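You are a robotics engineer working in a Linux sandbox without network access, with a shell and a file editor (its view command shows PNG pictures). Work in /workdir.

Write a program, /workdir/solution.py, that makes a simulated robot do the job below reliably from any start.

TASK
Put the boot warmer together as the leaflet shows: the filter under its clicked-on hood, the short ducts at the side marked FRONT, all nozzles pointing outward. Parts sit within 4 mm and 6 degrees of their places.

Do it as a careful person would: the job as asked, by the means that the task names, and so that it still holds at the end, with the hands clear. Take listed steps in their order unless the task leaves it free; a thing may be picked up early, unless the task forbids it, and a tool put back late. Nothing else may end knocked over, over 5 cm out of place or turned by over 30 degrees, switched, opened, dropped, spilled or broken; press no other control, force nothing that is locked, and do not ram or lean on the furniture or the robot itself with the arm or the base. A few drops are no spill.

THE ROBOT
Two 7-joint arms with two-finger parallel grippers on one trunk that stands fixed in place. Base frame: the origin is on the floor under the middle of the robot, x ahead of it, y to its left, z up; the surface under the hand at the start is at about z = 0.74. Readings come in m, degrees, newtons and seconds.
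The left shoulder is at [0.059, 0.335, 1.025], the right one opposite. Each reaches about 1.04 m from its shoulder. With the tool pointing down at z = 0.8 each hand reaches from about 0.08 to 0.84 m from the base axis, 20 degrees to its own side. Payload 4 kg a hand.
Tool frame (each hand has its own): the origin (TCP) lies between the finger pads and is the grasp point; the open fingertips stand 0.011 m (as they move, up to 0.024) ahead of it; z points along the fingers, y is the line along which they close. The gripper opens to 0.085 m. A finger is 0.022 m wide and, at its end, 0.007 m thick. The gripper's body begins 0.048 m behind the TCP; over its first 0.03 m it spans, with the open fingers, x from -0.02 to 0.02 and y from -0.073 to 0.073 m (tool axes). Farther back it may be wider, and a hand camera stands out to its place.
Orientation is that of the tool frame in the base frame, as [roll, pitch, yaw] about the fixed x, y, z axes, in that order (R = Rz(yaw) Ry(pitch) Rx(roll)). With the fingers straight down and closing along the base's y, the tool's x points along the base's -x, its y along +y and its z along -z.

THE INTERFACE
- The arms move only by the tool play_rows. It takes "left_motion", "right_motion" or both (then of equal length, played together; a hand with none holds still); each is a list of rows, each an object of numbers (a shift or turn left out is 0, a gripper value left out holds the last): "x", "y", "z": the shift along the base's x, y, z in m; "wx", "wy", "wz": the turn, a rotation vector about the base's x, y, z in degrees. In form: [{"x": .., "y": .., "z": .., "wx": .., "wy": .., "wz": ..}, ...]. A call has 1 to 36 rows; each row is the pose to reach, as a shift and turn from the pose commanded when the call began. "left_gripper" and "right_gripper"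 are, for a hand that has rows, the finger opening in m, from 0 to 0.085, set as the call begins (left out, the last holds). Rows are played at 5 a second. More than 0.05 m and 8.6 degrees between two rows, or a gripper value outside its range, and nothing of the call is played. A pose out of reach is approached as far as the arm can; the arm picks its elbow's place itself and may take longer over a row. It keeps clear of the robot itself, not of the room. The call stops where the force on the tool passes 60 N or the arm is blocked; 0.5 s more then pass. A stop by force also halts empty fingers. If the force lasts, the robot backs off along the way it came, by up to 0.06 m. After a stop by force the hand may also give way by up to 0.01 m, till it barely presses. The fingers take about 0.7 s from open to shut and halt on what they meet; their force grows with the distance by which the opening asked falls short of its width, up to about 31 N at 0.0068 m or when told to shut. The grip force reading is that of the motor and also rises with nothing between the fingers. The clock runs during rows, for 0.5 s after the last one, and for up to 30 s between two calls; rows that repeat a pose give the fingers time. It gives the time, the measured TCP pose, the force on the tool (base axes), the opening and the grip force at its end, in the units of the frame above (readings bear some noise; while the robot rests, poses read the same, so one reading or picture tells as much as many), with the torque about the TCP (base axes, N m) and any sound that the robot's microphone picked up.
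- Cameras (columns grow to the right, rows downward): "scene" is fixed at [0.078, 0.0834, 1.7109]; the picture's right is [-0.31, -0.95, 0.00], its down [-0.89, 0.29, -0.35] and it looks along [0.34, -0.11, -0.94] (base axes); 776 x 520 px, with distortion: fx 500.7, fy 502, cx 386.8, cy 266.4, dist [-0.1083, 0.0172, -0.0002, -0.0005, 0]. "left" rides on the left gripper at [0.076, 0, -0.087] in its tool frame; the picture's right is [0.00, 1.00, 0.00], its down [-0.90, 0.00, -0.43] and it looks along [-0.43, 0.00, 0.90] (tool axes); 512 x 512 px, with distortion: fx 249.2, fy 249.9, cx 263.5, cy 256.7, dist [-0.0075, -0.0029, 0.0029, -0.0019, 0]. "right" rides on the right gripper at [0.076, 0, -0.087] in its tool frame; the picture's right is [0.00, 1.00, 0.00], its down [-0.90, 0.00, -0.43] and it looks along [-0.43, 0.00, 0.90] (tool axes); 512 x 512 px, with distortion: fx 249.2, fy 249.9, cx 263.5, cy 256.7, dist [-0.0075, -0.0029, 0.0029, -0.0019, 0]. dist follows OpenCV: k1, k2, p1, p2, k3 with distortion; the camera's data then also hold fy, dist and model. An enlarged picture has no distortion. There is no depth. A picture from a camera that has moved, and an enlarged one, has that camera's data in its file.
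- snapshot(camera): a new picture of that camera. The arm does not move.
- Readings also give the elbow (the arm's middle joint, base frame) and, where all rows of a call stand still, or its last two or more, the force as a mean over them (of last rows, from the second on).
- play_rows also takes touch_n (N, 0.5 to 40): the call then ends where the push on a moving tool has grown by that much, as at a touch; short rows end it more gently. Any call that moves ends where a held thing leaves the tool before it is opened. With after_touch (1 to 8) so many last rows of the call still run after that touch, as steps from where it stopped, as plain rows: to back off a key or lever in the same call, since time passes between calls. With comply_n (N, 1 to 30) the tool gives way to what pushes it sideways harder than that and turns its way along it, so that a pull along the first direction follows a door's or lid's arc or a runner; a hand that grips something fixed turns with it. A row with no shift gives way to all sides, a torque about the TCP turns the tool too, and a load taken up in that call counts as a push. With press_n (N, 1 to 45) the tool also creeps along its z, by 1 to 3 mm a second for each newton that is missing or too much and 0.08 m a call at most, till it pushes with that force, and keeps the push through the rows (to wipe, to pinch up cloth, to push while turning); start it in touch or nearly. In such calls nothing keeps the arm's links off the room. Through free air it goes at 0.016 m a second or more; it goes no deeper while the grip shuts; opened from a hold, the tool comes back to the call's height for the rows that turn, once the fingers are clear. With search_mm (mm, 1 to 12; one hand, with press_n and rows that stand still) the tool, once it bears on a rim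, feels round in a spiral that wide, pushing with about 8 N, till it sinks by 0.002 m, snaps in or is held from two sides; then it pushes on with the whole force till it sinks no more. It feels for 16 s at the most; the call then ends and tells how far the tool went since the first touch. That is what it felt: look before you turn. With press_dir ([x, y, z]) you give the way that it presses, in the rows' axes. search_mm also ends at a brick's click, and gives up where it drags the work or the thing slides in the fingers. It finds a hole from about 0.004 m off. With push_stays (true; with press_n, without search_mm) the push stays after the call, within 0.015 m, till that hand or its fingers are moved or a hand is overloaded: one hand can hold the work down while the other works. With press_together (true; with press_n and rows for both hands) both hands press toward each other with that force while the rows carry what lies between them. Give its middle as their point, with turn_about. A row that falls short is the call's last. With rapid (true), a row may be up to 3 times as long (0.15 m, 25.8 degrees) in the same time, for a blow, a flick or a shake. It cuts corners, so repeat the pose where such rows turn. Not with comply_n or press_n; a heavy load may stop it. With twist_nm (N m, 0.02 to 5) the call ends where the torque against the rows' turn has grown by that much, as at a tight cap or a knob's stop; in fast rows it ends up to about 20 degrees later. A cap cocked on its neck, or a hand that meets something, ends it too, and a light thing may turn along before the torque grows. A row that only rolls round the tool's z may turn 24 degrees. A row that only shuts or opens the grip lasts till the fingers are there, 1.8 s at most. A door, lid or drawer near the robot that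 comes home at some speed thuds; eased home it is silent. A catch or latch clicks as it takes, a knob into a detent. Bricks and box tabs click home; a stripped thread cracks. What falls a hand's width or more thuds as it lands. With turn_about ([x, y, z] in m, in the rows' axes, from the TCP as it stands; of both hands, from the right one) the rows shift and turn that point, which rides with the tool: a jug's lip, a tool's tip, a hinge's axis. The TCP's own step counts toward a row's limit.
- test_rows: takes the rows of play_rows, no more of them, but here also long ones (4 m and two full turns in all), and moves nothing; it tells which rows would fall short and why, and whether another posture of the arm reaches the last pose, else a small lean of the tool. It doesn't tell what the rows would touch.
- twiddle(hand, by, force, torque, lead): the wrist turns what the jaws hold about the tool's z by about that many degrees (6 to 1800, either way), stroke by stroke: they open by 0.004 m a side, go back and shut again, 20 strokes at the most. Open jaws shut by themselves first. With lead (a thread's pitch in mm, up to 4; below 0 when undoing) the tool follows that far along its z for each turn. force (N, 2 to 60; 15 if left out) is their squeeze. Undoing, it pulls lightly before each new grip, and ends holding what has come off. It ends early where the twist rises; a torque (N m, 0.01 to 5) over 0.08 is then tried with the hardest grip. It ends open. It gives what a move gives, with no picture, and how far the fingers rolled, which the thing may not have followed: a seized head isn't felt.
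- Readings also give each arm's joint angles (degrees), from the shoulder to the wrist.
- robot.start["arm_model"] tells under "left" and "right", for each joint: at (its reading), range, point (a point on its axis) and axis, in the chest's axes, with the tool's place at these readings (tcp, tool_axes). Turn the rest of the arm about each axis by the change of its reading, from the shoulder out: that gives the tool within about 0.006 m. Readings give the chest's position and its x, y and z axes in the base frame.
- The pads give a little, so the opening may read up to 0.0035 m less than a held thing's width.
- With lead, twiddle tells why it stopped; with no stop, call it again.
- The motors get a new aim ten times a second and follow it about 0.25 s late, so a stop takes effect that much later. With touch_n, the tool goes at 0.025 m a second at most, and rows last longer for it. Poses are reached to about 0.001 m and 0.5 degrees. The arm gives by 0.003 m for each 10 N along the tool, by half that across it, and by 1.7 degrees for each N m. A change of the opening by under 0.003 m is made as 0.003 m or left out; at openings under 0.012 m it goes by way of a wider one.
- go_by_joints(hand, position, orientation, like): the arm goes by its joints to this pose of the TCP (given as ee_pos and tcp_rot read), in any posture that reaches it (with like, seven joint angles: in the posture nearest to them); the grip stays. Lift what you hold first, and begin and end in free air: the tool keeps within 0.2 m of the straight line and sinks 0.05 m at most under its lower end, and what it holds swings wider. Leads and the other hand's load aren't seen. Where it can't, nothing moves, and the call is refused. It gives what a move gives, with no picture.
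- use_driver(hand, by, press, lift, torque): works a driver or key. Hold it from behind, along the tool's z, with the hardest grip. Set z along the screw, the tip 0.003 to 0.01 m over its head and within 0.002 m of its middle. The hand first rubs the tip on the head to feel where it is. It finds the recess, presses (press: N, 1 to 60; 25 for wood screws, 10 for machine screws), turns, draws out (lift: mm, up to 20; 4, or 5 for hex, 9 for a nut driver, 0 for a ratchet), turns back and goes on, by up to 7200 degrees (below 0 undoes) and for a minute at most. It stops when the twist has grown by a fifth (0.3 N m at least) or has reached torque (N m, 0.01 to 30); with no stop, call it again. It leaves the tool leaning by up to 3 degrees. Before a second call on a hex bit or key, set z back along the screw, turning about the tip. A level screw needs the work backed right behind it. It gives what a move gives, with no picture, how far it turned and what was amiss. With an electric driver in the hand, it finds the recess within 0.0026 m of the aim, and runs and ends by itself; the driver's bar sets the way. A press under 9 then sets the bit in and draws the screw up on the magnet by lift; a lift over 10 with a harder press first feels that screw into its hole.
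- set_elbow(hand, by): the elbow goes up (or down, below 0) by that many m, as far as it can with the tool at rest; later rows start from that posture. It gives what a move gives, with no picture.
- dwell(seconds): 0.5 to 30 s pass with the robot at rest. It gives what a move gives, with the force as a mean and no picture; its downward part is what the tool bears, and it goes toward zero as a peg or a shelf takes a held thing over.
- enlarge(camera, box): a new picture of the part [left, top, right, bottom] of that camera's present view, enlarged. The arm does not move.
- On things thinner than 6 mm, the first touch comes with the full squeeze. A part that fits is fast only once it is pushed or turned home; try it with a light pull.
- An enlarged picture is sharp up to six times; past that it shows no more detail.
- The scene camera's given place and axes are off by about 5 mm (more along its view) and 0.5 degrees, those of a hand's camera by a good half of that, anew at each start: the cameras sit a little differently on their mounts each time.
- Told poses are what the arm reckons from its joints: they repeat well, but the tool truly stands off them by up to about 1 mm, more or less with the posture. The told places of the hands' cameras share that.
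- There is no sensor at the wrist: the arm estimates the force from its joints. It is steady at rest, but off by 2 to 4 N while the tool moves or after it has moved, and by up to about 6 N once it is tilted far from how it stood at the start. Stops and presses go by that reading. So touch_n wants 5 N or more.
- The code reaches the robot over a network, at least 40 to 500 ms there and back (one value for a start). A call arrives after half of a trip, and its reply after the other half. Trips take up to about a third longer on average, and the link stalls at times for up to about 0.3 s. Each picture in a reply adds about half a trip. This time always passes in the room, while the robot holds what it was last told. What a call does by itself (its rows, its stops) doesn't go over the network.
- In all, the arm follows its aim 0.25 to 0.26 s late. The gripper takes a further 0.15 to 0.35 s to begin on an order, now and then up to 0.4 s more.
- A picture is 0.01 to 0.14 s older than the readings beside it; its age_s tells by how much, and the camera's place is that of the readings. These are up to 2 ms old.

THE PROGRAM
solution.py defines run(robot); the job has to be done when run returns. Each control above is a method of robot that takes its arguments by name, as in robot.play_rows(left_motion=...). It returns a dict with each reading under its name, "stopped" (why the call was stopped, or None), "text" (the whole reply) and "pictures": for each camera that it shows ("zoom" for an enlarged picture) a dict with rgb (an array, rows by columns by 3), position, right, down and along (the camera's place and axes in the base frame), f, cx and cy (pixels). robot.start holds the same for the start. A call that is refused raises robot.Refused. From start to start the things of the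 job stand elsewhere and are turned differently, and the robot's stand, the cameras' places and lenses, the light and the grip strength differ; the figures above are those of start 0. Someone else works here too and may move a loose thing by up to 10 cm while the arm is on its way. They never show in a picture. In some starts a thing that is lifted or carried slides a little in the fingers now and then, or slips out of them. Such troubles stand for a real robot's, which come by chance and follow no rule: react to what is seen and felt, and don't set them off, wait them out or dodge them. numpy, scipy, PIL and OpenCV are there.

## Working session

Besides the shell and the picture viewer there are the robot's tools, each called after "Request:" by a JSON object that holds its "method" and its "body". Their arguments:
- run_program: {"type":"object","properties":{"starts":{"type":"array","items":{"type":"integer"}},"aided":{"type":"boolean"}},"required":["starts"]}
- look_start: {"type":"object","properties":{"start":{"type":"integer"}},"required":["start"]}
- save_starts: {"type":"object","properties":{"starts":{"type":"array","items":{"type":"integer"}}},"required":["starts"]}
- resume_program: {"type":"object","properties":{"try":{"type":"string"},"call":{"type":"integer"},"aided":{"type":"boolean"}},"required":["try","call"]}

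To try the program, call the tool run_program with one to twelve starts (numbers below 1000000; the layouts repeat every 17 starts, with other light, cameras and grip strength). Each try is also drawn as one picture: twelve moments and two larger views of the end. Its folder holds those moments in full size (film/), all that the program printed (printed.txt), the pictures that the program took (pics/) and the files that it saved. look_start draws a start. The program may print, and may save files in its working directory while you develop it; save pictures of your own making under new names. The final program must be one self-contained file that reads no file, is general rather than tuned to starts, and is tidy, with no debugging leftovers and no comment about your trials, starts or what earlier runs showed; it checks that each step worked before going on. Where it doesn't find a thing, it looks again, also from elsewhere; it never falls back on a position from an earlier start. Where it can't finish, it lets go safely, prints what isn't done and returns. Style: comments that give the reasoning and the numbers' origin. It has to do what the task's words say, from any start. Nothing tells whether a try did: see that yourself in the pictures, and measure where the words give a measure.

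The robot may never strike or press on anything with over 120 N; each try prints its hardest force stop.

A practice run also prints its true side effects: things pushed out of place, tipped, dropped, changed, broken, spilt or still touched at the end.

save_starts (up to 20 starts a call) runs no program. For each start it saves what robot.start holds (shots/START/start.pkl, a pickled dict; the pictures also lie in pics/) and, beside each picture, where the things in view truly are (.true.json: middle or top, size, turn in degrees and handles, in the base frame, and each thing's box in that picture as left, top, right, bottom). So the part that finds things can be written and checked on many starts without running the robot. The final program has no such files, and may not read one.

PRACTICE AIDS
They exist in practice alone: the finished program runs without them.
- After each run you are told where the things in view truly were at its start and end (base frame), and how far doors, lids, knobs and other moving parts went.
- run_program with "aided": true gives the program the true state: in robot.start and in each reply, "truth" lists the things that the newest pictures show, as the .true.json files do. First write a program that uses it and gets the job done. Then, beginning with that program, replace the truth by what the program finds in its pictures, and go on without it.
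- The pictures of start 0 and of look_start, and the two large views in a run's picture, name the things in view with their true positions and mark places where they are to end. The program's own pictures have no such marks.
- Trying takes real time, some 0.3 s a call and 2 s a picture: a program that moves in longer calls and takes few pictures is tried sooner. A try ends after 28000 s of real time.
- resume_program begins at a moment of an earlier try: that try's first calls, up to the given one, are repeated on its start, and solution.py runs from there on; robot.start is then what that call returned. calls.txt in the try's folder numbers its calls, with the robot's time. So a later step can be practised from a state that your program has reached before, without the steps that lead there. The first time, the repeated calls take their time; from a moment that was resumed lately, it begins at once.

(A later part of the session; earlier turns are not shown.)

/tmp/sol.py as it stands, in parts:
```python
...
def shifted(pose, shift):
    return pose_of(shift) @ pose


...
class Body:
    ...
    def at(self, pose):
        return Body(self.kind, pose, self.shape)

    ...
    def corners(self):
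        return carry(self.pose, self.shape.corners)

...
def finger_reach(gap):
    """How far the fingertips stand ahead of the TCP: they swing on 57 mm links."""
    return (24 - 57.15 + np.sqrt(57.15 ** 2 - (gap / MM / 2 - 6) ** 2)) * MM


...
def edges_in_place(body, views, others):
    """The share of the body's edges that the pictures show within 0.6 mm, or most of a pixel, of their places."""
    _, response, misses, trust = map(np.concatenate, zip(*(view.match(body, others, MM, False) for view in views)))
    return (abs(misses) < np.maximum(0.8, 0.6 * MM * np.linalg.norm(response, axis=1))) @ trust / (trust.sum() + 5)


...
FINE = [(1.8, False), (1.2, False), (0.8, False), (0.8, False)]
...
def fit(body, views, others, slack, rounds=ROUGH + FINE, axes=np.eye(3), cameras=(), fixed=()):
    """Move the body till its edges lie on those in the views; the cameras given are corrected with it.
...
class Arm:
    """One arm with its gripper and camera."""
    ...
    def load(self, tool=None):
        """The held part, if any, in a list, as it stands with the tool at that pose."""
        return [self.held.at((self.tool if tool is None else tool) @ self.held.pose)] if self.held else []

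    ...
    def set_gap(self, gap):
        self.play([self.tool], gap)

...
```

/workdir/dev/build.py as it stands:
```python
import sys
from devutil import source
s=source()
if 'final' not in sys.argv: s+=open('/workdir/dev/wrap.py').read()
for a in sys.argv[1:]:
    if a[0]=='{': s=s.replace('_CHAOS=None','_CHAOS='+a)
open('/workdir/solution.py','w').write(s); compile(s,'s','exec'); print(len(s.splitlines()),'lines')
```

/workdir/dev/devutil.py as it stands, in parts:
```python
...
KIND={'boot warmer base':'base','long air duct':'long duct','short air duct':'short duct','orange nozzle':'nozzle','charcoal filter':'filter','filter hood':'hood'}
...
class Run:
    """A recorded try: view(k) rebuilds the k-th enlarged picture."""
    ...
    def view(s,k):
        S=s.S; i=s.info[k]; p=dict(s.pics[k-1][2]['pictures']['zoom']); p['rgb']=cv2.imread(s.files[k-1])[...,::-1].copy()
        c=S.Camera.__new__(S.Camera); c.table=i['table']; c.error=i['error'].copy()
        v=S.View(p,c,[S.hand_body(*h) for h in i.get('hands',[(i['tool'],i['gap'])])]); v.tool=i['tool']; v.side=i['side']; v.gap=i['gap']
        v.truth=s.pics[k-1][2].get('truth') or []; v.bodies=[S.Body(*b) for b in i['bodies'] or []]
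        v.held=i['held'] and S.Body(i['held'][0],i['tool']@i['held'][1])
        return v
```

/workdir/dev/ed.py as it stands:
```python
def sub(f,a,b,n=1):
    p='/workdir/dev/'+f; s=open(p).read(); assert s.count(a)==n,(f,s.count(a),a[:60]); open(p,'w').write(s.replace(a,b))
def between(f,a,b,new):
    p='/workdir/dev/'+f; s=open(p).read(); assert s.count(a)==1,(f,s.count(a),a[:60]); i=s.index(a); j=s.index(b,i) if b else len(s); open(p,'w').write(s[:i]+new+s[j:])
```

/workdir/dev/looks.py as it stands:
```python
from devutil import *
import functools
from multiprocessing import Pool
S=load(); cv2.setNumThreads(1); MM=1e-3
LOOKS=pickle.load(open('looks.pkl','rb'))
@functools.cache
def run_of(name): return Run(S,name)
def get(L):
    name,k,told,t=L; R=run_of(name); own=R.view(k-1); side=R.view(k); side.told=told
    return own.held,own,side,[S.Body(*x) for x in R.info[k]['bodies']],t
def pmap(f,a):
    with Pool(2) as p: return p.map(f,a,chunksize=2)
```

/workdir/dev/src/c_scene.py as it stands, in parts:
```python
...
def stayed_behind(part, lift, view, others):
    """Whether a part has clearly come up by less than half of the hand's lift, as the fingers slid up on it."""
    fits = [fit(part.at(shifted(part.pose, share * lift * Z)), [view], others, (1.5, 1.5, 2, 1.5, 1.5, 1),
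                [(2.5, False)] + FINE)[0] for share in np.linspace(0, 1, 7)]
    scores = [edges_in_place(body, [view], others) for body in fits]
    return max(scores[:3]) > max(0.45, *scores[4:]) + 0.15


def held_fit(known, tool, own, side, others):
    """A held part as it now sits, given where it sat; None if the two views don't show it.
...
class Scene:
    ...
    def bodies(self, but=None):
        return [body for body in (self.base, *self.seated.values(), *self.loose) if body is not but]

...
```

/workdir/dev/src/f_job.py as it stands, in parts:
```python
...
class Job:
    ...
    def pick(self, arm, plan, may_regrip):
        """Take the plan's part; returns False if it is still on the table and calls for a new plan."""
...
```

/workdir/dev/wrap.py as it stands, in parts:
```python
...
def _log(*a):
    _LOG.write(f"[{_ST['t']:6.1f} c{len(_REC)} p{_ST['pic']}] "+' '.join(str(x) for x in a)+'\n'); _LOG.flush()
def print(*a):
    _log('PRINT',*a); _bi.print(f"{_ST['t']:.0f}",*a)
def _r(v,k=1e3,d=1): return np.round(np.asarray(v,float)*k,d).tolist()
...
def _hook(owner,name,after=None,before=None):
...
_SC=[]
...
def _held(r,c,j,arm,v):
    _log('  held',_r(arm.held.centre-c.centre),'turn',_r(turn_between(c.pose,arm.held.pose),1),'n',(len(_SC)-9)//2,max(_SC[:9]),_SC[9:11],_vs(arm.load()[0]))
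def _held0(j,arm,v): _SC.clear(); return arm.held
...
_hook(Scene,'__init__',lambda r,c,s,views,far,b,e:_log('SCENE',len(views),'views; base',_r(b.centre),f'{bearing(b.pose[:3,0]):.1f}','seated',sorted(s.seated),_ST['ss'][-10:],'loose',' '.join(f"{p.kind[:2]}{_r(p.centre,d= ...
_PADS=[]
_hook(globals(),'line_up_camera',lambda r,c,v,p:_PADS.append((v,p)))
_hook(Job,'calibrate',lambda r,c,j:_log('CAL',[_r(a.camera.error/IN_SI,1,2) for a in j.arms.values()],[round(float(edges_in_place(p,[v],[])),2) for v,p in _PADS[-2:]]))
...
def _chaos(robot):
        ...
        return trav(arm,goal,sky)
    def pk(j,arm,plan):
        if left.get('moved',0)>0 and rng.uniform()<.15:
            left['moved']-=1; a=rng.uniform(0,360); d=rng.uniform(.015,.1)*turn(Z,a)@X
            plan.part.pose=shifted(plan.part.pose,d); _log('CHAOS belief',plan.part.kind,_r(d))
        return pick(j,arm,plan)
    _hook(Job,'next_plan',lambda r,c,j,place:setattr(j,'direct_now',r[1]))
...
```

```bash
cd /workdir/dev && python3 - <<'E'
from ed import *
sub('wrap.py',"""'n',(len(_SC)-9)//2,max(_SC[:9]),_SC[9:11],_vs""","""'n',len(_SC)-9,max(_SC[:9]),max(_SC[9:]),round(float(edges_in_place(arm.load()[0],[v],j.scene.bodies())),2),_vs""")
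sub('wrap.py',"""    def pk(j,arm,plan):""","""    mv=Arm.move
    def move(arm,goal,gap=None,step=.035):
        if step==.01 and arm.held and left.get('slide',0)>0 and rng.uniform()<.5:
            left['slide']-=1; h=arm.held; deep=finger_reach(arm.gap)-h.corners[:,2].min(); s=min(rng.uniform(.014,.03),deep-.005); _log('CHAOS slide',_r(s))
            arm.held=None; arm.set_gap(arm.gap+.008); mv(arm,shifted(arm.tool,s*Z)); arm.set_gap(0); arm.held=h
        return mv(arm,goal,gap,step)
    Arm.move=move
    def pk(j,arm,plan,**k):""")
sub('wrap.py',"return pick(j,arm,plan)","return pick(j,arm,plan,**k)")
sub('wrap.py',"_PADS=[]\n","""_EP=[]
_hook(globals(),'edges_in_place',lambda r,c,*a:_EP.append(round(float(r),2)))
_hook(globals(),'stayed_behind',lambda r,c,*a:_log('  lift',bool(r),_EP[-7:]))
_PADS=[]
""")
E
cat > t46.py <<'E'
from looks import *
def one(L):
    b,own,side,O,t=get(L)
    f=S.held_fit(b,own.tool,own,side,O)
    if np.linalg.norm(b.centre-t['centre'])>.0025: return None
    return b.kind,[bool(S.stayed_behind(b.at(S.shifted(b.pose,-h*1e-3*S.Z)),.03,own,O)) for h in (0,3,7,10,13,17,22,27,30)]
out=[o for o in pmap(one,LOOKS) if o]
for k in ('filter','hood','long duct','short duct','nozzle'): print(k,np.mean([o[1] for o in out if o[0]==k],0).round(2))
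E
OMP_NUM_THREADS=1 python3 t46.py
```

```text
filter [1.  1.  0.9 0.4 0.  0.  0.  0.  0. ]
hood [1.  1.  1.  1.  0.9 0.  0.  0.  0. ]
long duct [1.   1.   0.79 0.42 0.37 0.   0.   0.   0.  ]
short duct [1.   1.   0.59 0.45 0.23 0.   0.   0.   0.  ]
nozzle [1.   1.   0.75 0.35 0.1  0.02 0.   0.   0.  ]
```

```bash
cd /workdir/dev && python3 build.py '{"slide":4}' && python3 -c "import ast;ast.parse(open('/workdir/solution.py').read())"; cat sumlog.sh
```

```text
1958 lines
#!/bin/bash
# summary of a run number
for d in /workdir/runs/$1_*; do echo "== $(basename $d) $(grep -c PLAN $d/log.txt) plans, $(grep -c search_mm $d/log.txt) searches, $(grep -c '  held' $d/log.txt) looks, $(grep -c REFUSED $d/log.txt) refused; $(tail -1 $d/log.txt)"; grep "PRINT\|Traceback\|Error" $d/log.txt | grep -v "is put together" | cut -c1-150 | head -${2:-8}; done
```

Request:
{"method": "run_program", "body": {"starts": [58,59,60,61,62,63], "aided": true}}

```text
start 58: the program ran to its end; ended at 911 s after 493 calls; force stops 0; side effects: none; picture: runs/019_start58/film.png
truly, at the start (base frame, m): boot warmer base middle [0.563, 0.115, 0.768], turned -100.0 degrees; long air duct middle [0.604, 0.272, 0.8], turned 96.0 degrees; orange nozzle middle [0.427, 0.275, 0.784], turned -79.0 degrees; long air duct middle [0.625, -0.055, 0.8], turned -102.0 degrees; orange nozzle middle [0.422, -0.032, 0.784], turned -86.0 degrees; short air duct middle [0.593, 0.337, 0.773], turned -90.0 degrees; orange nozzle middle [0.415, 0.36, 0.784], turned -100.0 degrees; short air duct middle [0.53, -0.136, 0.773], turned -82.0 degrees; orange nozzle middle [0.431, -0.136, 0.784], turned -103.0 degrees; charcoal filter middle [0.371, 0.086, 0.765], turned 103.0 degrees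; filter hood middle [0.527, -0.036, 0.75], turned -79.0 degrees; silver stud middle [0.409, -0.285, 0.762], turned -90.0 degrees; red heel stud middle [0.409, -0.33, 0.765], turned -90.0 degrees; boot warmer leaflet middle [0.823, 0.122, 0.873], turned -102.0 degrees; short stud block middle [0.409, -0.33, 0.749], turned -90.0 degrees; yellow toe cleat middle [0.409, -0.375, 0.762], turned -90.0 degrees
truly, at the end (base frame, m): boot warmer base middle [0.563, 0.115, 0.768], turned -100.0 degrees; long air duct middle [0.593, 0.045, 0.84], turned 80.0 degrees; orange nozzle middle [0.522, 0.188, 0.874], turned -100.0 degrees; long air duct middle [0.616, 0.17, 0.84], turned -100.0 degrees; orange nozzle middle [0.605, 0.043, 0.929], turned 79.0 degrees; short air duct middle [0.511, 0.059, 0.813], turned -100.0 degrees; orange nozzle middle [0.499, 0.062, 0.874], turned -100.0 degrees; short air duct middle [0.533, 0.185, 0.813], turned -100.0 degrees; orange nozzle middle [0.628, 0.169, 0.929], turned 80.0 degrees; charcoal filter middle [0.564, 0.115, 0.787], turned -100.0 degrees; filter hood middle [0.563, 0.115, 0.807], turned 80.0 degrees; silver stud middle [0.409, -0.493, 0.762], turned -90.0 degrees; long stud block middle [0.409, -0.56, 0.749], turned -90.0 degrees; black riser middle [0.479, -0.77, 0.761], turned -86.0 degrees; yellow toe cleat middle [0.409, -0.375, 0.762], turned -90.0 degrees; red heel stud middle [0.409, -0.33, 0.765], turned -90.0 degrees
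911 The boot warmer is put together.

start 59: the program ran to its end; ended at 931 s after 492 calls; force stops 0; side effects: none; picture: runs/019_start59/film.png
truly, at the start (base frame, m): boot warmer base middle [0.527, -0.114, 0.768], turned -96.0 degrees; long air duct middle [0.522, 0.04, 0.8], turned -175.0 degrees; orange nozzle middle [0.364, 0.068, 0.784], turned -72.0 degrees; long air duct middle [0.569, -0.265, 0.8], turned 125.0 degrees; orange nozzle middle [0.446, -0.282, 0.784], turned -90.0 degrees; short air duct middle [0.557, 0.161, 0.773], turned -77.0 degrees; orange nozzle middle [0.343, 0.14, 0.784], turned -118.0 degrees; short air duct middle [0.594, -0.359, 0.773], turned -86.0 degrees; orange nozzle middle [0.483, -0.409, 0.784], turned -69.0 degrees; charcoal filter middle [0.329, -0.08, 0.765], turned -67.0 degrees; filter hood middle [0.363, -0.286, 0.75], turned 41.0 degrees; silver stud middle [0.359, -0.485, 0.762], turned -90.0 degrees; red heel stud middle [0.359, -0.53, 0.765], turned -90.0 degrees; yellow toe cleat middle [0.359, -0.575, 0.762], turned -90.0 degrees; short stud block middle [0.359, -0.53, 0.749], turned -90.0 degrees; silver stud middle [0.359, -0.692, 0.762], turned -90.0 degrees
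truly, at the end (base frame, m): boot warmer base middle [0.527, -0.114, 0.768], turned -96.0 degrees; long air duct middle [0.575, -0.054, 0.84], turned 84.0 degrees; orange nozzle middle [0.48, -0.045, 0.874], turned -96.0 degrees; long air duct middle [0.562, -0.182, 0.84], turned 84.0 degrees; orange nozzle middle [0.587, -0.056, 0.929], turned 84.0 degrees; short air duct middle [0.492, -0.046, 0.813], turned -96.0 degrees; orange nozzle middle [0.467, -0.172, 0.874], turned -97.0 degrees; short air duct middle [0.479, -0.173, 0.813], turned -97.0 degrees; orange nozzle middle [0.574, -0.183, 0.929], turned 83.0 degrees; charcoal filter middle [0.528, -0.114, 0.787], turned -96.0 degrees; filter hood middle [0.527, -0.114, 0.807], turned 84.0 degrees; yellow toe cleat middle [0.359, -0.575, 0.762], turned -90.0 degrees; red heel stud middle [0.359, -0.53, 0.765], turned -90.0 degrees; silver stud middle [0.359, -0.692, 0.762], turned -90.0 degrees; silver stud middle [0.359, -0.485, 0.762], turned -90.0 degrees; short stud block middle [0.359, -0.53, 0.749], turned -90.0 degrees
727 Looking again: the nozzle slipped out of the fingers.
931 The boot warmer is put together.

start 60: the program ran to its end; ended at 965 s after 523 calls; force stops 0; side effects: none; picture: runs/019_start60/film.png
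truly, at the start (base frame, m): boot warmer base middle [0.633, 0.077, 0.768], turned -60.0 degrees; long air duct middle [0.572, 0.269, 0.8], turned -49.0 degrees; orange nozzle middle [0.399, 0.065, 0.784], turned -50.0 degrees; long air duct middle [0.732, -0.048, 0.8], turned -117.0 degrees; orange nozzle middle [0.634, -0.175, 0.784], turned -37.0 degrees; short air duct middle [0.489, 0.231, 0.773], turned -43.0 degrees; orange nozzle middle [0.422, 0.185, 0.784], turned -91.0 degrees; short air duct middle [0.868, -0.099, 0.773], turned -7.0 degrees; orange nozzle middle [0.77, -0.208, 0.784], turned -39.0 degrees; charcoal filter middle [0.467, 0.002, 0.765], turned 16.0 degrees; filter hood middle [0.511, -0.051, 0.75], turned -63.0 degrees; silver stud middle [0.774, -0.337, 0.762], turned -45.0 degrees; red heel stud middle [0.805, -0.368, 0.765], turned -45.0 degrees; short stud block middle [0.805, -0.368, 0.749], turned -45.0 degrees; boot warmer leaflet middle [0.865, 0.217, 0.873], turned -43.0 degrees
truly, at the end (base frame, m): boot warmer base middle [0.633, 0.077, 0.768], turned -60.0 degrees; long air duct middle [0.701, 0.043, 0.84], turned 120.0 degrees; orange nozzle middle [0.712, 0.049, 0.929], turned 120.0 degrees; long air duct middle [0.637, 0.154, 0.84], turned -60.0 degrees; orange nozzle middle [0.619, -0.005, 0.874], turned -60.0 degrees; short air duct middle [0.629, 0.001, 0.813], turned -60.0 degrees; orange nozzle middle [0.647, 0.16, 0.929], turned 120.0 degrees; short air duct middle [0.564, 0.111, 0.813], turned 120.0 degrees; orange nozzle middle [0.554, 0.106, 0.874], turned -60.0 degrees; charcoal filter middle [0.632, 0.077, 0.787], turned -60.0 degrees; filter hood middle [0.633, 0.077, 0.807], turned 121.0 degrees
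965 The boot warmer is put together.

start 61: the program ran to its end; ended at 1022 s after 516 calls; force stops 0; side effects: none; picture: runs/019_start61/film.png
truly, at the start (base frame, m): boot warmer base middle [0.468, -0.013, 0.768], turned -101.0 degrees; long air duct middle [0.487, 0.158, 0.8], turned -73.0 degrees; orange nozzle middle [0.397, 0.157, 0.784], turned -75.0 degrees; long air duct middle [0.546, -0.161, 0.8], turned -100.0 degrees; orange nozzle middle [0.44, -0.217, 0.784], turned -87.0 degrees; short air duct middle [0.547, 0.236, 0.773], turned -81.0 degrees; orange nozzle middle [0.367, 0.239, 0.784], turned -133.0 degrees; short air duct middle [0.535, -0.251, 0.773], turned -60.0 degrees; orange nozzle middle [0.266, -0.177, 0.784], turned -65.0 degrees; charcoal filter middle [0.289, 0.114, 0.765], turned 166.0 degrees; filter hood middle [0.32, -0.027, 0.75], turned 50.0 degrees; boot warmer leaflet middle [0.718, 0.04, 0.873], turned -81.0 degrees; silver stud middle [0.309, -0.385, 0.762], turned -90.0 degrees; red heel stud middle [0.309, -0.43, 0.765], turned -90.0 degrees; short stud block middle [0.309, -0.43, 0.749], turned -90.0 degrees; yellow toe cleat middle [0.309, -0.475, 0.762], turned -90.0 degrees
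truly, at the end (base frame, m): boot warmer base middle [0.468, -0.013, 0.768], turned -101.0 degrees; long air duct middle [0.521, 0.042, 0.84], turned -101.0 degrees; orange nozzle middle [0.403, -0.066, 0.874], turned -101.0 degrees; long air duct middle [0.497, -0.084, 0.84], turned -101.0 degrees; orange nozzle middle [0.427, 0.06, 0.874], turned -101.0 degrees; short air duct middle [0.439, 0.058, 0.813], turned -101.0 degrees; orange nozzle middle [0.532, 0.04, 0.929], turned 79.0 degrees; short air duct middle [0.415, -0.068, 0.813], turned 79.0 degrees; orange nozzle middle [0.508, -0.086, 0.929], turned 79.0 degrees; charcoal filter middle [0.468, -0.013, 0.787], turned -101.0 degrees; filter hood middle [0.468, -0.013, 0.807], turned -101.0 degrees; silver stud middle [0.309, -0.592, 0.762], turned -90.0 degrees; long stud block middle [0.309, -0.66, 0.749], turned -90.0 degrees; yellow toe cleat middle [0.309, -0.475, 0.762], turned -90.0 degrees; red heel stud middle [0.309, -0.43, 0.765], turned -90.0 degrees; short stud block middle [0.309, -0.43, 0.749], turned -90.0 degrees
543 Looking again: the nozzle slipped out of the fingers.
1021 The boot warmer is put together.

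start 62: the program ran to its end; ended at 827 s after 445 calls; force stops 0; side effects: none; picture: runs/019_start62/film.png
truly, at the start (base frame, m): boot warmer base middle [0.611, 0.055, 0.768], turned -47.0 degrees; long air duct middle [0.507, 0.191, 0.8], turned -24.0 degrees; orange nozzle middle [0.415, 0.065, 0.784], turned -96.0 degrees; long air duct middle [0.738, -0.045, 0.8], turned -75.0 degrees; orange nozzle middle [0.698, -0.101, 0.784], turned 36.0 degrees; short air duct middle [0.448, 0.226, 0.773], turned -48.0 degrees; orange nozzle middle [0.395, 0.165, 0.784], turned -60.0 degrees; short air duct middle [0.828, -0.126, 0.773], turned -36.0 degrees; orange nozzle middle [0.751, -0.197, 0.784], turned -86.0 degrees; charcoal filter middle [0.49, -0.052, 0.765], turned -10.0 degrees; filter hood middle [0.632, -0.169, 0.75], turned 15.0 degrees; boot warmer leaflet middle [0.804, 0.204, 0.873], turned -34.0 degrees
truly, at the end (base frame, m): boot warmer base middle [0.611, 0.055, 0.768], turned -47.0 degrees; long air duct middle [0.685, 0.036, 0.84], turned -47.0 degrees; orange nozzle middle [0.607, 0.138, 0.929], turned 132.0 degrees; long air duct middle [0.598, 0.13, 0.84], turned -47.0 degrees; orange nozzle middle [0.615, -0.028, 0.874], turned -47.0 degrees; short air duct middle [0.624, -0.021, 0.813], turned -47.0 degrees; orange nozzle middle [0.694, 0.044, 0.929], turned 132.0 degrees; short air duct middle [0.537, 0.073, 0.813], turned -47.0 degrees; orange nozzle middle [0.529, 0.065, 0.874], turned -47.0 degrees; charcoal filter middle [0.611, 0.055, 0.787], turned -47.0 degrees; filter hood middle [0.611, 0.055, 0.807], turned 133.0 degrees
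827 The boot warmer is put together.

start 63: the program ran to its end; ended at 804 s after 455 calls; force stops 0; side effects: none; picture: runs/019_start63/film.png
truly, at the start (base frame, m): boot warmer base middle [0.534, 0.125, 0.768], turned -10.0 degrees; long air duct middle [0.552, 0.257, 0.8], turned -78.0 degrees; orange nozzle middle [0.381, 0.271, 0.784], turned -53.0 degrees; long air duct middle [0.62, -0.035, 0.8], turned -117.0 degrees; orange nozzle middle [0.48, -0.072, 0.784], turned -77.0 degrees; short air duct middle [0.449, 0.35, 0.773], turned -128.0 degrees; orange nozzle middle [0.343, 0.361, 0.784], turned -105.0 degrees; short air duct middle [0.587, -0.099, 0.773], turned -111.0 degrees; orange nozzle middle [0.318, -0.101, 0.784], turned 34.0 degrees; charcoal filter middle [0.326, 0.166, 0.765], turned 41.0 degrees; filter hood middle [0.349, 0.092, 0.75], turned -110.0 degrees; boot warmer leaflet middle [0.779, 0.014, 0.873], turned -93.0 degrees; silver stud middle [0.359, -0.285, 0.762], turned -90.0 degrees; red heel stud middle [0.359, -0.33, 0.765], turned -90.0 degrees; short stud block middle [0.359, -0.33, 0.749], turned -90.0 degrees; yellow toe cleat middle [0.359, -0.375, 0.762], turned -90.0 degrees
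truly, at the end (base frame, m): boot warmer base middle [0.534, 0.125, 0.768], turned -10.0 degrees; long air duct middle [0.604, 0.155, 0.84], turned -10.0 degrees; orange nozzle middle [0.607, 0.167, 0.929], turned 170.0 degrees; long air duct middle [0.479, 0.178, 0.84], turned 170.0 degrees; orange nozzle middle [0.481, 0.189, 0.929], turned 170.0 degrees; short air duct middle [0.589, 0.073, 0.813], turned 170.0 degrees; orange nozzle middle [0.587, 0.061, 0.874], turned -10.0 degrees; short air duct middle [0.464, 0.095, 0.813], turned -10.0 degrees; orange nozzle middle [0.462, 0.083, 0.874], turned -10.0 degrees; charcoal filter middle [0.534, 0.125, 0.787], turned 170.0 degrees; filter hood middle [0.534, 0.125, 0.807], turned -10.0 degrees; silver stud middle [0.359, -0.493, 0.762], turned -90.0 degrees; long stud block middle [0.359, -0.56, 0.749], turned -90.0 degrees; black riser middle [0.429, -0.77, 0.761], turned -86.0 degrees; yellow toe cleat middle [0.359, -0.375, 0.762], turned -90.0 degrees; dark side brush middle [0.549, -0.805, 0.756], turned -90.0 degrees
803 The boot warmer is put together.
```

```bash
cd /workdir/dev && ./sumlog.sh 019; for d in ../runs/019_*; do echo == $d; grep -A1 "CHAOS slide" $d/log.txt | grep -v '^--' | paste - - | sed 's/\[ *[0-9.]* c[0-9]* p[0-9]*\]//2' | cut -c1-130; grep -B1 "lift True" $d/log.txt | grep gap; done; grep -h "  held" ../runs/019_*/log.txt | python3 -c "
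import sys,re
for l in sys.stdin:
    v=[eval(x) for x in re.findall(r'\[[-0-9., ]+\]',l)]
    if max(map(abs,v[0]))>3 or max(map(abs,v[-1]))>2.5: print(l.strip()[:170])
"
```

```text
== 019_start58 14 plans, 0 searches, 10 looks, 0 refused; [ 910.6 c493 p120] END real 764
== 019_start59 13 plans, 0 searches, 10 looks, 0 refused; [ 930.6 c492 p124] END real 788
[ 727.0 c406 p100] PRINT Looking again: the nozzle slipped out of the fingers.
== 019_start60 15 plans, 0 searches, 11 looks, 0 refused; [ 965.0 c523 p127] END real 789
== 019_start61 13 plans, 0 searches, 12 looks, 0 refused; [1020.9 c516 p132] END real 827
[ 542.9 c297 p77] PRINT Looking again: the nozzle slipped out of the fingers.
== 019_start62 12 plans, 0 searches, 10 looks, 0 refused; [ 827.0 c445 p114] END real 749
== 019_start63 12 plans, 0 searches, 12 looks, 0 refused; [ 803.2 c455 p120] END real 664
== ../runs/019_start58
[ 271.9 c129 p38] CHAOS slide 21.7	   gap 32.3
[ 305.5 c152 p41] CHAOS slide 15.6	   gap 32.3
[ 344.7 c178 p44] CHAOS slide 21.4	   gap 32.3
[ 433.7 c233 p55] CHAOS slide 19.8	   gap 44.5
[ 275.8 c132 p38]   gap 32.3
[ 309.9 c155 p41]   gap 32.3
[ 348.4 c181 p44]   gap 32.3
[ 438.0 c236 p55]   gap 44.5
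== ../runs/019_start59
[ 366.6 c193 p54] CHAOS slide 19.3	   gap 32.4
[ 456.5 c249 p65] CHAOS slide 25.0	   gap 32.4
[ 722.0 c402 p100] CHAOS slide 29.6	   gap 0.0
[ 370.4 c196 p54]   gap 32.4
[ 460.8 c252 p65]   gap 32.4
== ../runs/019_start60
[ 248.7 c130 p38] CHAOS slide 26.9	   gap 32.3
[ 347.9 c189 p49] CHAOS slide 27.9	   gap 32.3
[ 572.2 c310 p75] CHAOS slide 29.0	   gap 32.3
[ 612.0 c336 p78] CHAOS slide 18.5	   gap 32.3
[ 252.8 c133 p38]   gap 32.3
[ 351.7 c192 p49]   gap 32.3
[ 576.1 c313 p75]   gap 32.3
[ 615.6 c339 p78]   gap 32.3
== ../runs/019_start61
[ 130.9 c62 p22] CHAOS slide 3.0	   gap 14.0
[ 199.4 c98 p30] CHAOS slide 6.0	   gap 24.8
[ 371.2 c198 p54] CHAOS slide 20.3	   gap 32.5
[ 495.4 c268 p73] CHAOS slide 26.4	   gap 32.5
[ 499.4 c271 p73]   gap 32.5
== ../runs/019_start62
[ 140.5 c62 p22] CHAOS slide 3.0	   gap 13.9
[ 202.6 c95 p30] CHAOS slide 9.9	   gap 71.3
[ 270.9 c133 p38] CHAOS slide 27.7	   gap 32.3
[ 304.3 c157 p41] CHAOS slide 25.7	   gap 32.3
[ 274.5 c136 p38]   gap 32.3
[ 308.1 c160 p41]   gap 32.3
== ../runs/019_start63
[ 173.2 c91 p30] CHAOS slide 6.0	   gap 24.8
[ 396.3 c223 p62] CHAOS slide 25.0	   gap 32.3
[ 435.4 c249 p65] CHAOS slide 21.6	   gap 32.3
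[ 474.6 c275 p68] CHAOS slide 15.8	   gap 32.3
[ 399.9 c226 p62]   gap 32.3
[ 439.0 c252 p65]   gap 32.3
[ 478.6 c265 p62]   held [1.3, -0.1, 4.4] turn [-0.0, -0.4, 0.3] n 10 0.88 0.89 0.87 vs truth [-0.2, 0.5, 0.6] yaw -0.8 lean 0.5/0
[ 643.2 c359 p86]   held [-0.0, 0.0, 3.6] turn [-0.1, 2.1, 0.0] n 10 0.94 0.89 0.85 vs truth [0.3, 0.3, -0.2] yaw -0.3 lean 2.2/2
[ 141.4 c71 p26]   held [0.7, -0.2, 0.0] turn [-0.1, 0.3, -0.1] n 10 0.81 0.89 0.82 vs truth [-0.5, 0.3, 2.6] yaw 0.1 lean 0.9/1
[ 212.2 c108 p34]   held [-1.4, -0.3, 5.7] turn [0.3, -0.0, -0.1] n 10 0.79 0.88 0.94 vs truth [-1.0, 0.2, -0.2] yaw 0.4 lean 0.0/0
[ 383.4 c208 p58]   held [-0.1, -0.4, 30.5] turn [0.2, -0.0, 0.1] n 10 0.8 0.87 0.8 vs truth [0.3, -0.6, -0.1] yaw 0.3 lean 0.2/0
[ 727.8 c380 p99]   held [0.2, -0.3, 5.1] turn [0.1, 2.5, -0.2] n 10 0.9 0.86 0.87 vs truth [-1.0, -1.0, -0.7] yaw 0.3 lean 2.5/2
[ 148.6 c71 p26]   held [-0.6, 0.1, 3.1] turn [-0.7, 1.5, -0.2] n 10 0.73 0.83 0.91 vs truth [0.5, 0.3, -0.2] yaw 0.6 lean 1.7/1
[ 213.8 c105 p34]   held [0.2, 0.3, 9.7] turn [-0.3, -0.2, -0.2] n 10 0.9 0.88 0.94 vs truth [-0.5, -0.1, 1.1] yaw -0.0 lean 0.3/1
[ 183.3 c100 p34]   held [-0.5, 0.2, 8.3] turn [-0.1, -0.4, -0.2] n 50 0.86 0.84 0.95 vs truth [-0.4, -0.9, -0.5] yaw 0.2 lean 0.3/0
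[ 484.5 c284 p72]   held [-0.4, 0.2, 16.0] turn [0.3, -0.1, 0.1] n 10 0.85 0.83 0.9 vs truth [-0.3, 0.5, -0.4] yaw -0.5 lean 0.4/1
[ 710.2 c411 p107]   held [0.0, 0.3, 7.4] turn [0.0, 4.0, -0.0] n 10 0.89 0.87 0.89 vs truth [-0.1, -0.5, -1.0] yaw 0.0 lean 4.2/3
```

```bash
cd /workdir/dev && grep -A4 "CHAOS slide 20.3" ../runs/019_start61/log.txt | cut -c1-170; grep -A16 "CHAOS slide 26.4" ../runs/019_start61/log.txt | cut -c1-250; grep -h "lift False" ../runs/019_*/log.txt | python3 -c "
import sys
L=[eval(l[l.index('False')+6:]) for l in sys.stdin]
print(len(L),sorted(round(max(s[:3])-max(.45,*s[4:]),2) for s in L)[-6:],sorted(max(s) for s in L)[:8])"; grep -h "seated?" ../runs/019_*/log.txt | awk '{for(i=1;i<=NF;i++) if($i ~ /^0\.[0-9]+$/){print $i;break}}' | sort | head -4; grep -h "  refit [^b]" ../runs/019_*/log.txt | python3 -c "
import sys,re
print(sorted(max(eval(re.findall(r'\[[-0-9., ]+\]',l)[1])) for l in sys.stdin)[:8])"
```

```text
[ 371.2 c198 p54] CHAOS slide 20.3
[ 375.3 c201 p54]   gap 32.5
[ 376.6 c203 p55]   lift False [0.42, 0.92, 0.93, 0.91, 0.91, 0.33, 0.22]
[ 383.4 c207 p57]   refit base [0.1, -0.2, -0.0] 0.0 [0.87, 0.87, 0.87] vs truth [-0.7, -0.5, 1.9] yaw 0.3 lean 0.0/0
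[ 383.4 c208 p58]   held [-0.1, -0.4, 30.5] turn [0.2, -0.0, 0.1] n 10 0.8 0.87 0.8 vs truth [0.3, -0.6, -0.1] yaw 0.3 lean 0.2/0
[ 495.4 c268 p73] CHAOS slide 26.4
[ 499.4 c271 p73]   gap 32.5
[ 500.7 c273 p74]   lift True [0.82, 0.82, 0.78, 0.78, 0.51, 0.32, 0.35]
[ 502.6 c274 p74]   feel 26.2 F [2.5, -1.2, 1.5]
[ 506.0 c276 p74] PLAN place 6 nozzle direct right w 32.6 tilt 0 0 from [440.0, -217.0, 784.0] lean 0 to [507.0, -86.0, 929.0] lean 0 real 435
[ 522.3 c286 p76]   refit nozzle [-0.8, 0.7, -0.0] 0.1 [0.91, 0.91, 0.9] vs truth [-0.1, 0.2, -0.3] yaw -0.5 lean 0.0/0
[ 531.3 c290 p76]   feel -0.3 F [2.5, -0.9, 0.7]
[ 537.1 c294 p76]   gap 32.5
[ 539.0 c296 p77]   lift False [0.15, 0.22, 0.55, 0.55, 0.76, 0.89, 0.89]
[ 542.9 c297 p77]    play {} z [472.7, -151.5, 909.4] F [1.2, -2.3, 2.7] stopped in row 14 (right hand): the held thing left the tool; the commanded pose is now th  
[ 542.9 c297 p77] PRINT Looking again: the nozzle slipped out of the fingers.
[ 615.8 c327 p85] SCENE 6 views; base [467.3, -13.3, 770.0] -100.8 seated [0, 1, 2, 3, 4, 5] [-0.0, 0.9, 0.77, 0.8, 0.8, 0.75, -0.11, -0.11, -0.12, -0.23] loose no[266,-177,784]0/0.80 no[397,157,784]0/0.83 no[368,239,784]0/0.82 no[476,-176,772]88/0.7
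[ 615.8 c327 p85] PLAN place 6 nozzle direct right w 32.6 tilt 10 10 from [266.0, -177.0, 784.0] lean 0 to [508.0, -86.0, 929.0] lean 0 real 516
[ 638.9 c331 p85]   swing right [110. -14.  59. 100.  12.  87. -27.] [ -70.   10. -118.   98.    9.   86.  -24.]
[ 648.1 c335 p87]   refit nozzle [0.1, 0.4, -0.0] 0.1 [0.92, 0.93, 0.91] vs truth [-0.2, 0.0, -0.2] yaw 0.6 lean 0.0/0
[ 657.1 c339 p87]   feel -0.5 F [0.7, -2.3, 0.7]
[ 662.3 c343 p87]   gap 32.8
63 [-0.34, -0.32, -0.29, 0.0, 0.02, 0.02] [0.74, 0.77, 0.77, 0.78, 0.78, 0.78, 0.79, 0.81]
0.73
0.73
0.73
0.76
[0.81, 0.87, 0.87, 0.88, 0.88, 0.89, 0.89, 0.89]
```

```bash
cd /workdir/dev && python3 - <<'E'
from ed import *
sub('src/c_scene.py','''    fits = [fit(part.at(shifted(part.pose, share * lift * Z)), [view], others, (1.5, 1.5, 2, 1.5, 1.5, 1),
                [(2.5, False)] + FINE)[0] for share in np.linspace(0, 1, 7)]
    scores = [edges_in_place(body, [view], others) for body in fits]
    return max(scores[:3]) > max(0.45, *scores[4:]) + 0.15
''','''    low, high = [0], [0]
    for height in np.linspace(0, lift, 7):
        body = fit(part.at(shifted(part.pose, height * Z)), [view], others, (1.5, 1.5, 2, 1.5, 1.5, 1),
                   [(2.5, False)] + FINE)[0]
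        (low if (body.centre - part.centre)[2] < lift / 2 else high).append(edges_in_place(body, [view], others))
    # A true fit has over 0.7 of its edges in place.
    return max(low) > max(0.6, max(high) + 0.15)
''')
E
cat > t47.py <<'E'
from devutil import *
import re
S=load()
for d in sorted(glob.glob('/workdir/runs/019_*')):
    R=Run(S,os.path.basename(d)); o=[]
    for l in open(d+'/log.txt'):
        if ' lift ' in l:
            k=int(re.search(r' p(\d+)\]',l)[1]); v=R.view(k); b=v.held
            t=min([t for t in v.truth if KIND.get(t['name'])==b.kind] or [None],key=lambda t:t and np.linalg.norm(b.centre-t['centre']))
            r=S.stayed_behind(b.at(S.shifted(b.pose,-.03*S.Z)),.03,v,v.bodies); s=round((b.centre-t['centre'])[2]*1e3) if t else -1
            if r or s>2: o.append((s,bool(r)))
    print(o)
E
OMP_NUM_THREADS=1 python3 t47.py; OMP_NUM_THREADS=1 python3 t46.py
```

```text
[(29, True), (16, False), (21, True), (20, True)]
[(20, True), (25, True)]
[(27, True), (29, True), (28, True), (18, True)]
[(3, False), (5, False), (20, True), (26, True), (4, False)]
[(3, False), (11, False), (28, True), (26, True)]
[(6, False), (25, True), (21, True), (16, True)]
filter [1.  1.  1.  0.9 0.6 0.  0.  0.  0. ]
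hood [1. 1. 1. 1. 1. 0. 0. 0. 0.]
long duct [1.   1.   1.   1.   0.53 0.   0.   0.   0.  ]
short duct [1.   1.   1.   1.   0.91 0.   0.   0.   0.  ]
nozzle [1.   1.   1.   0.95 0.78 0.05 0.   0.   0.  ]
```

```bash
cd /workdir/dev && python3 build.py
```

```text
1961 lines
```

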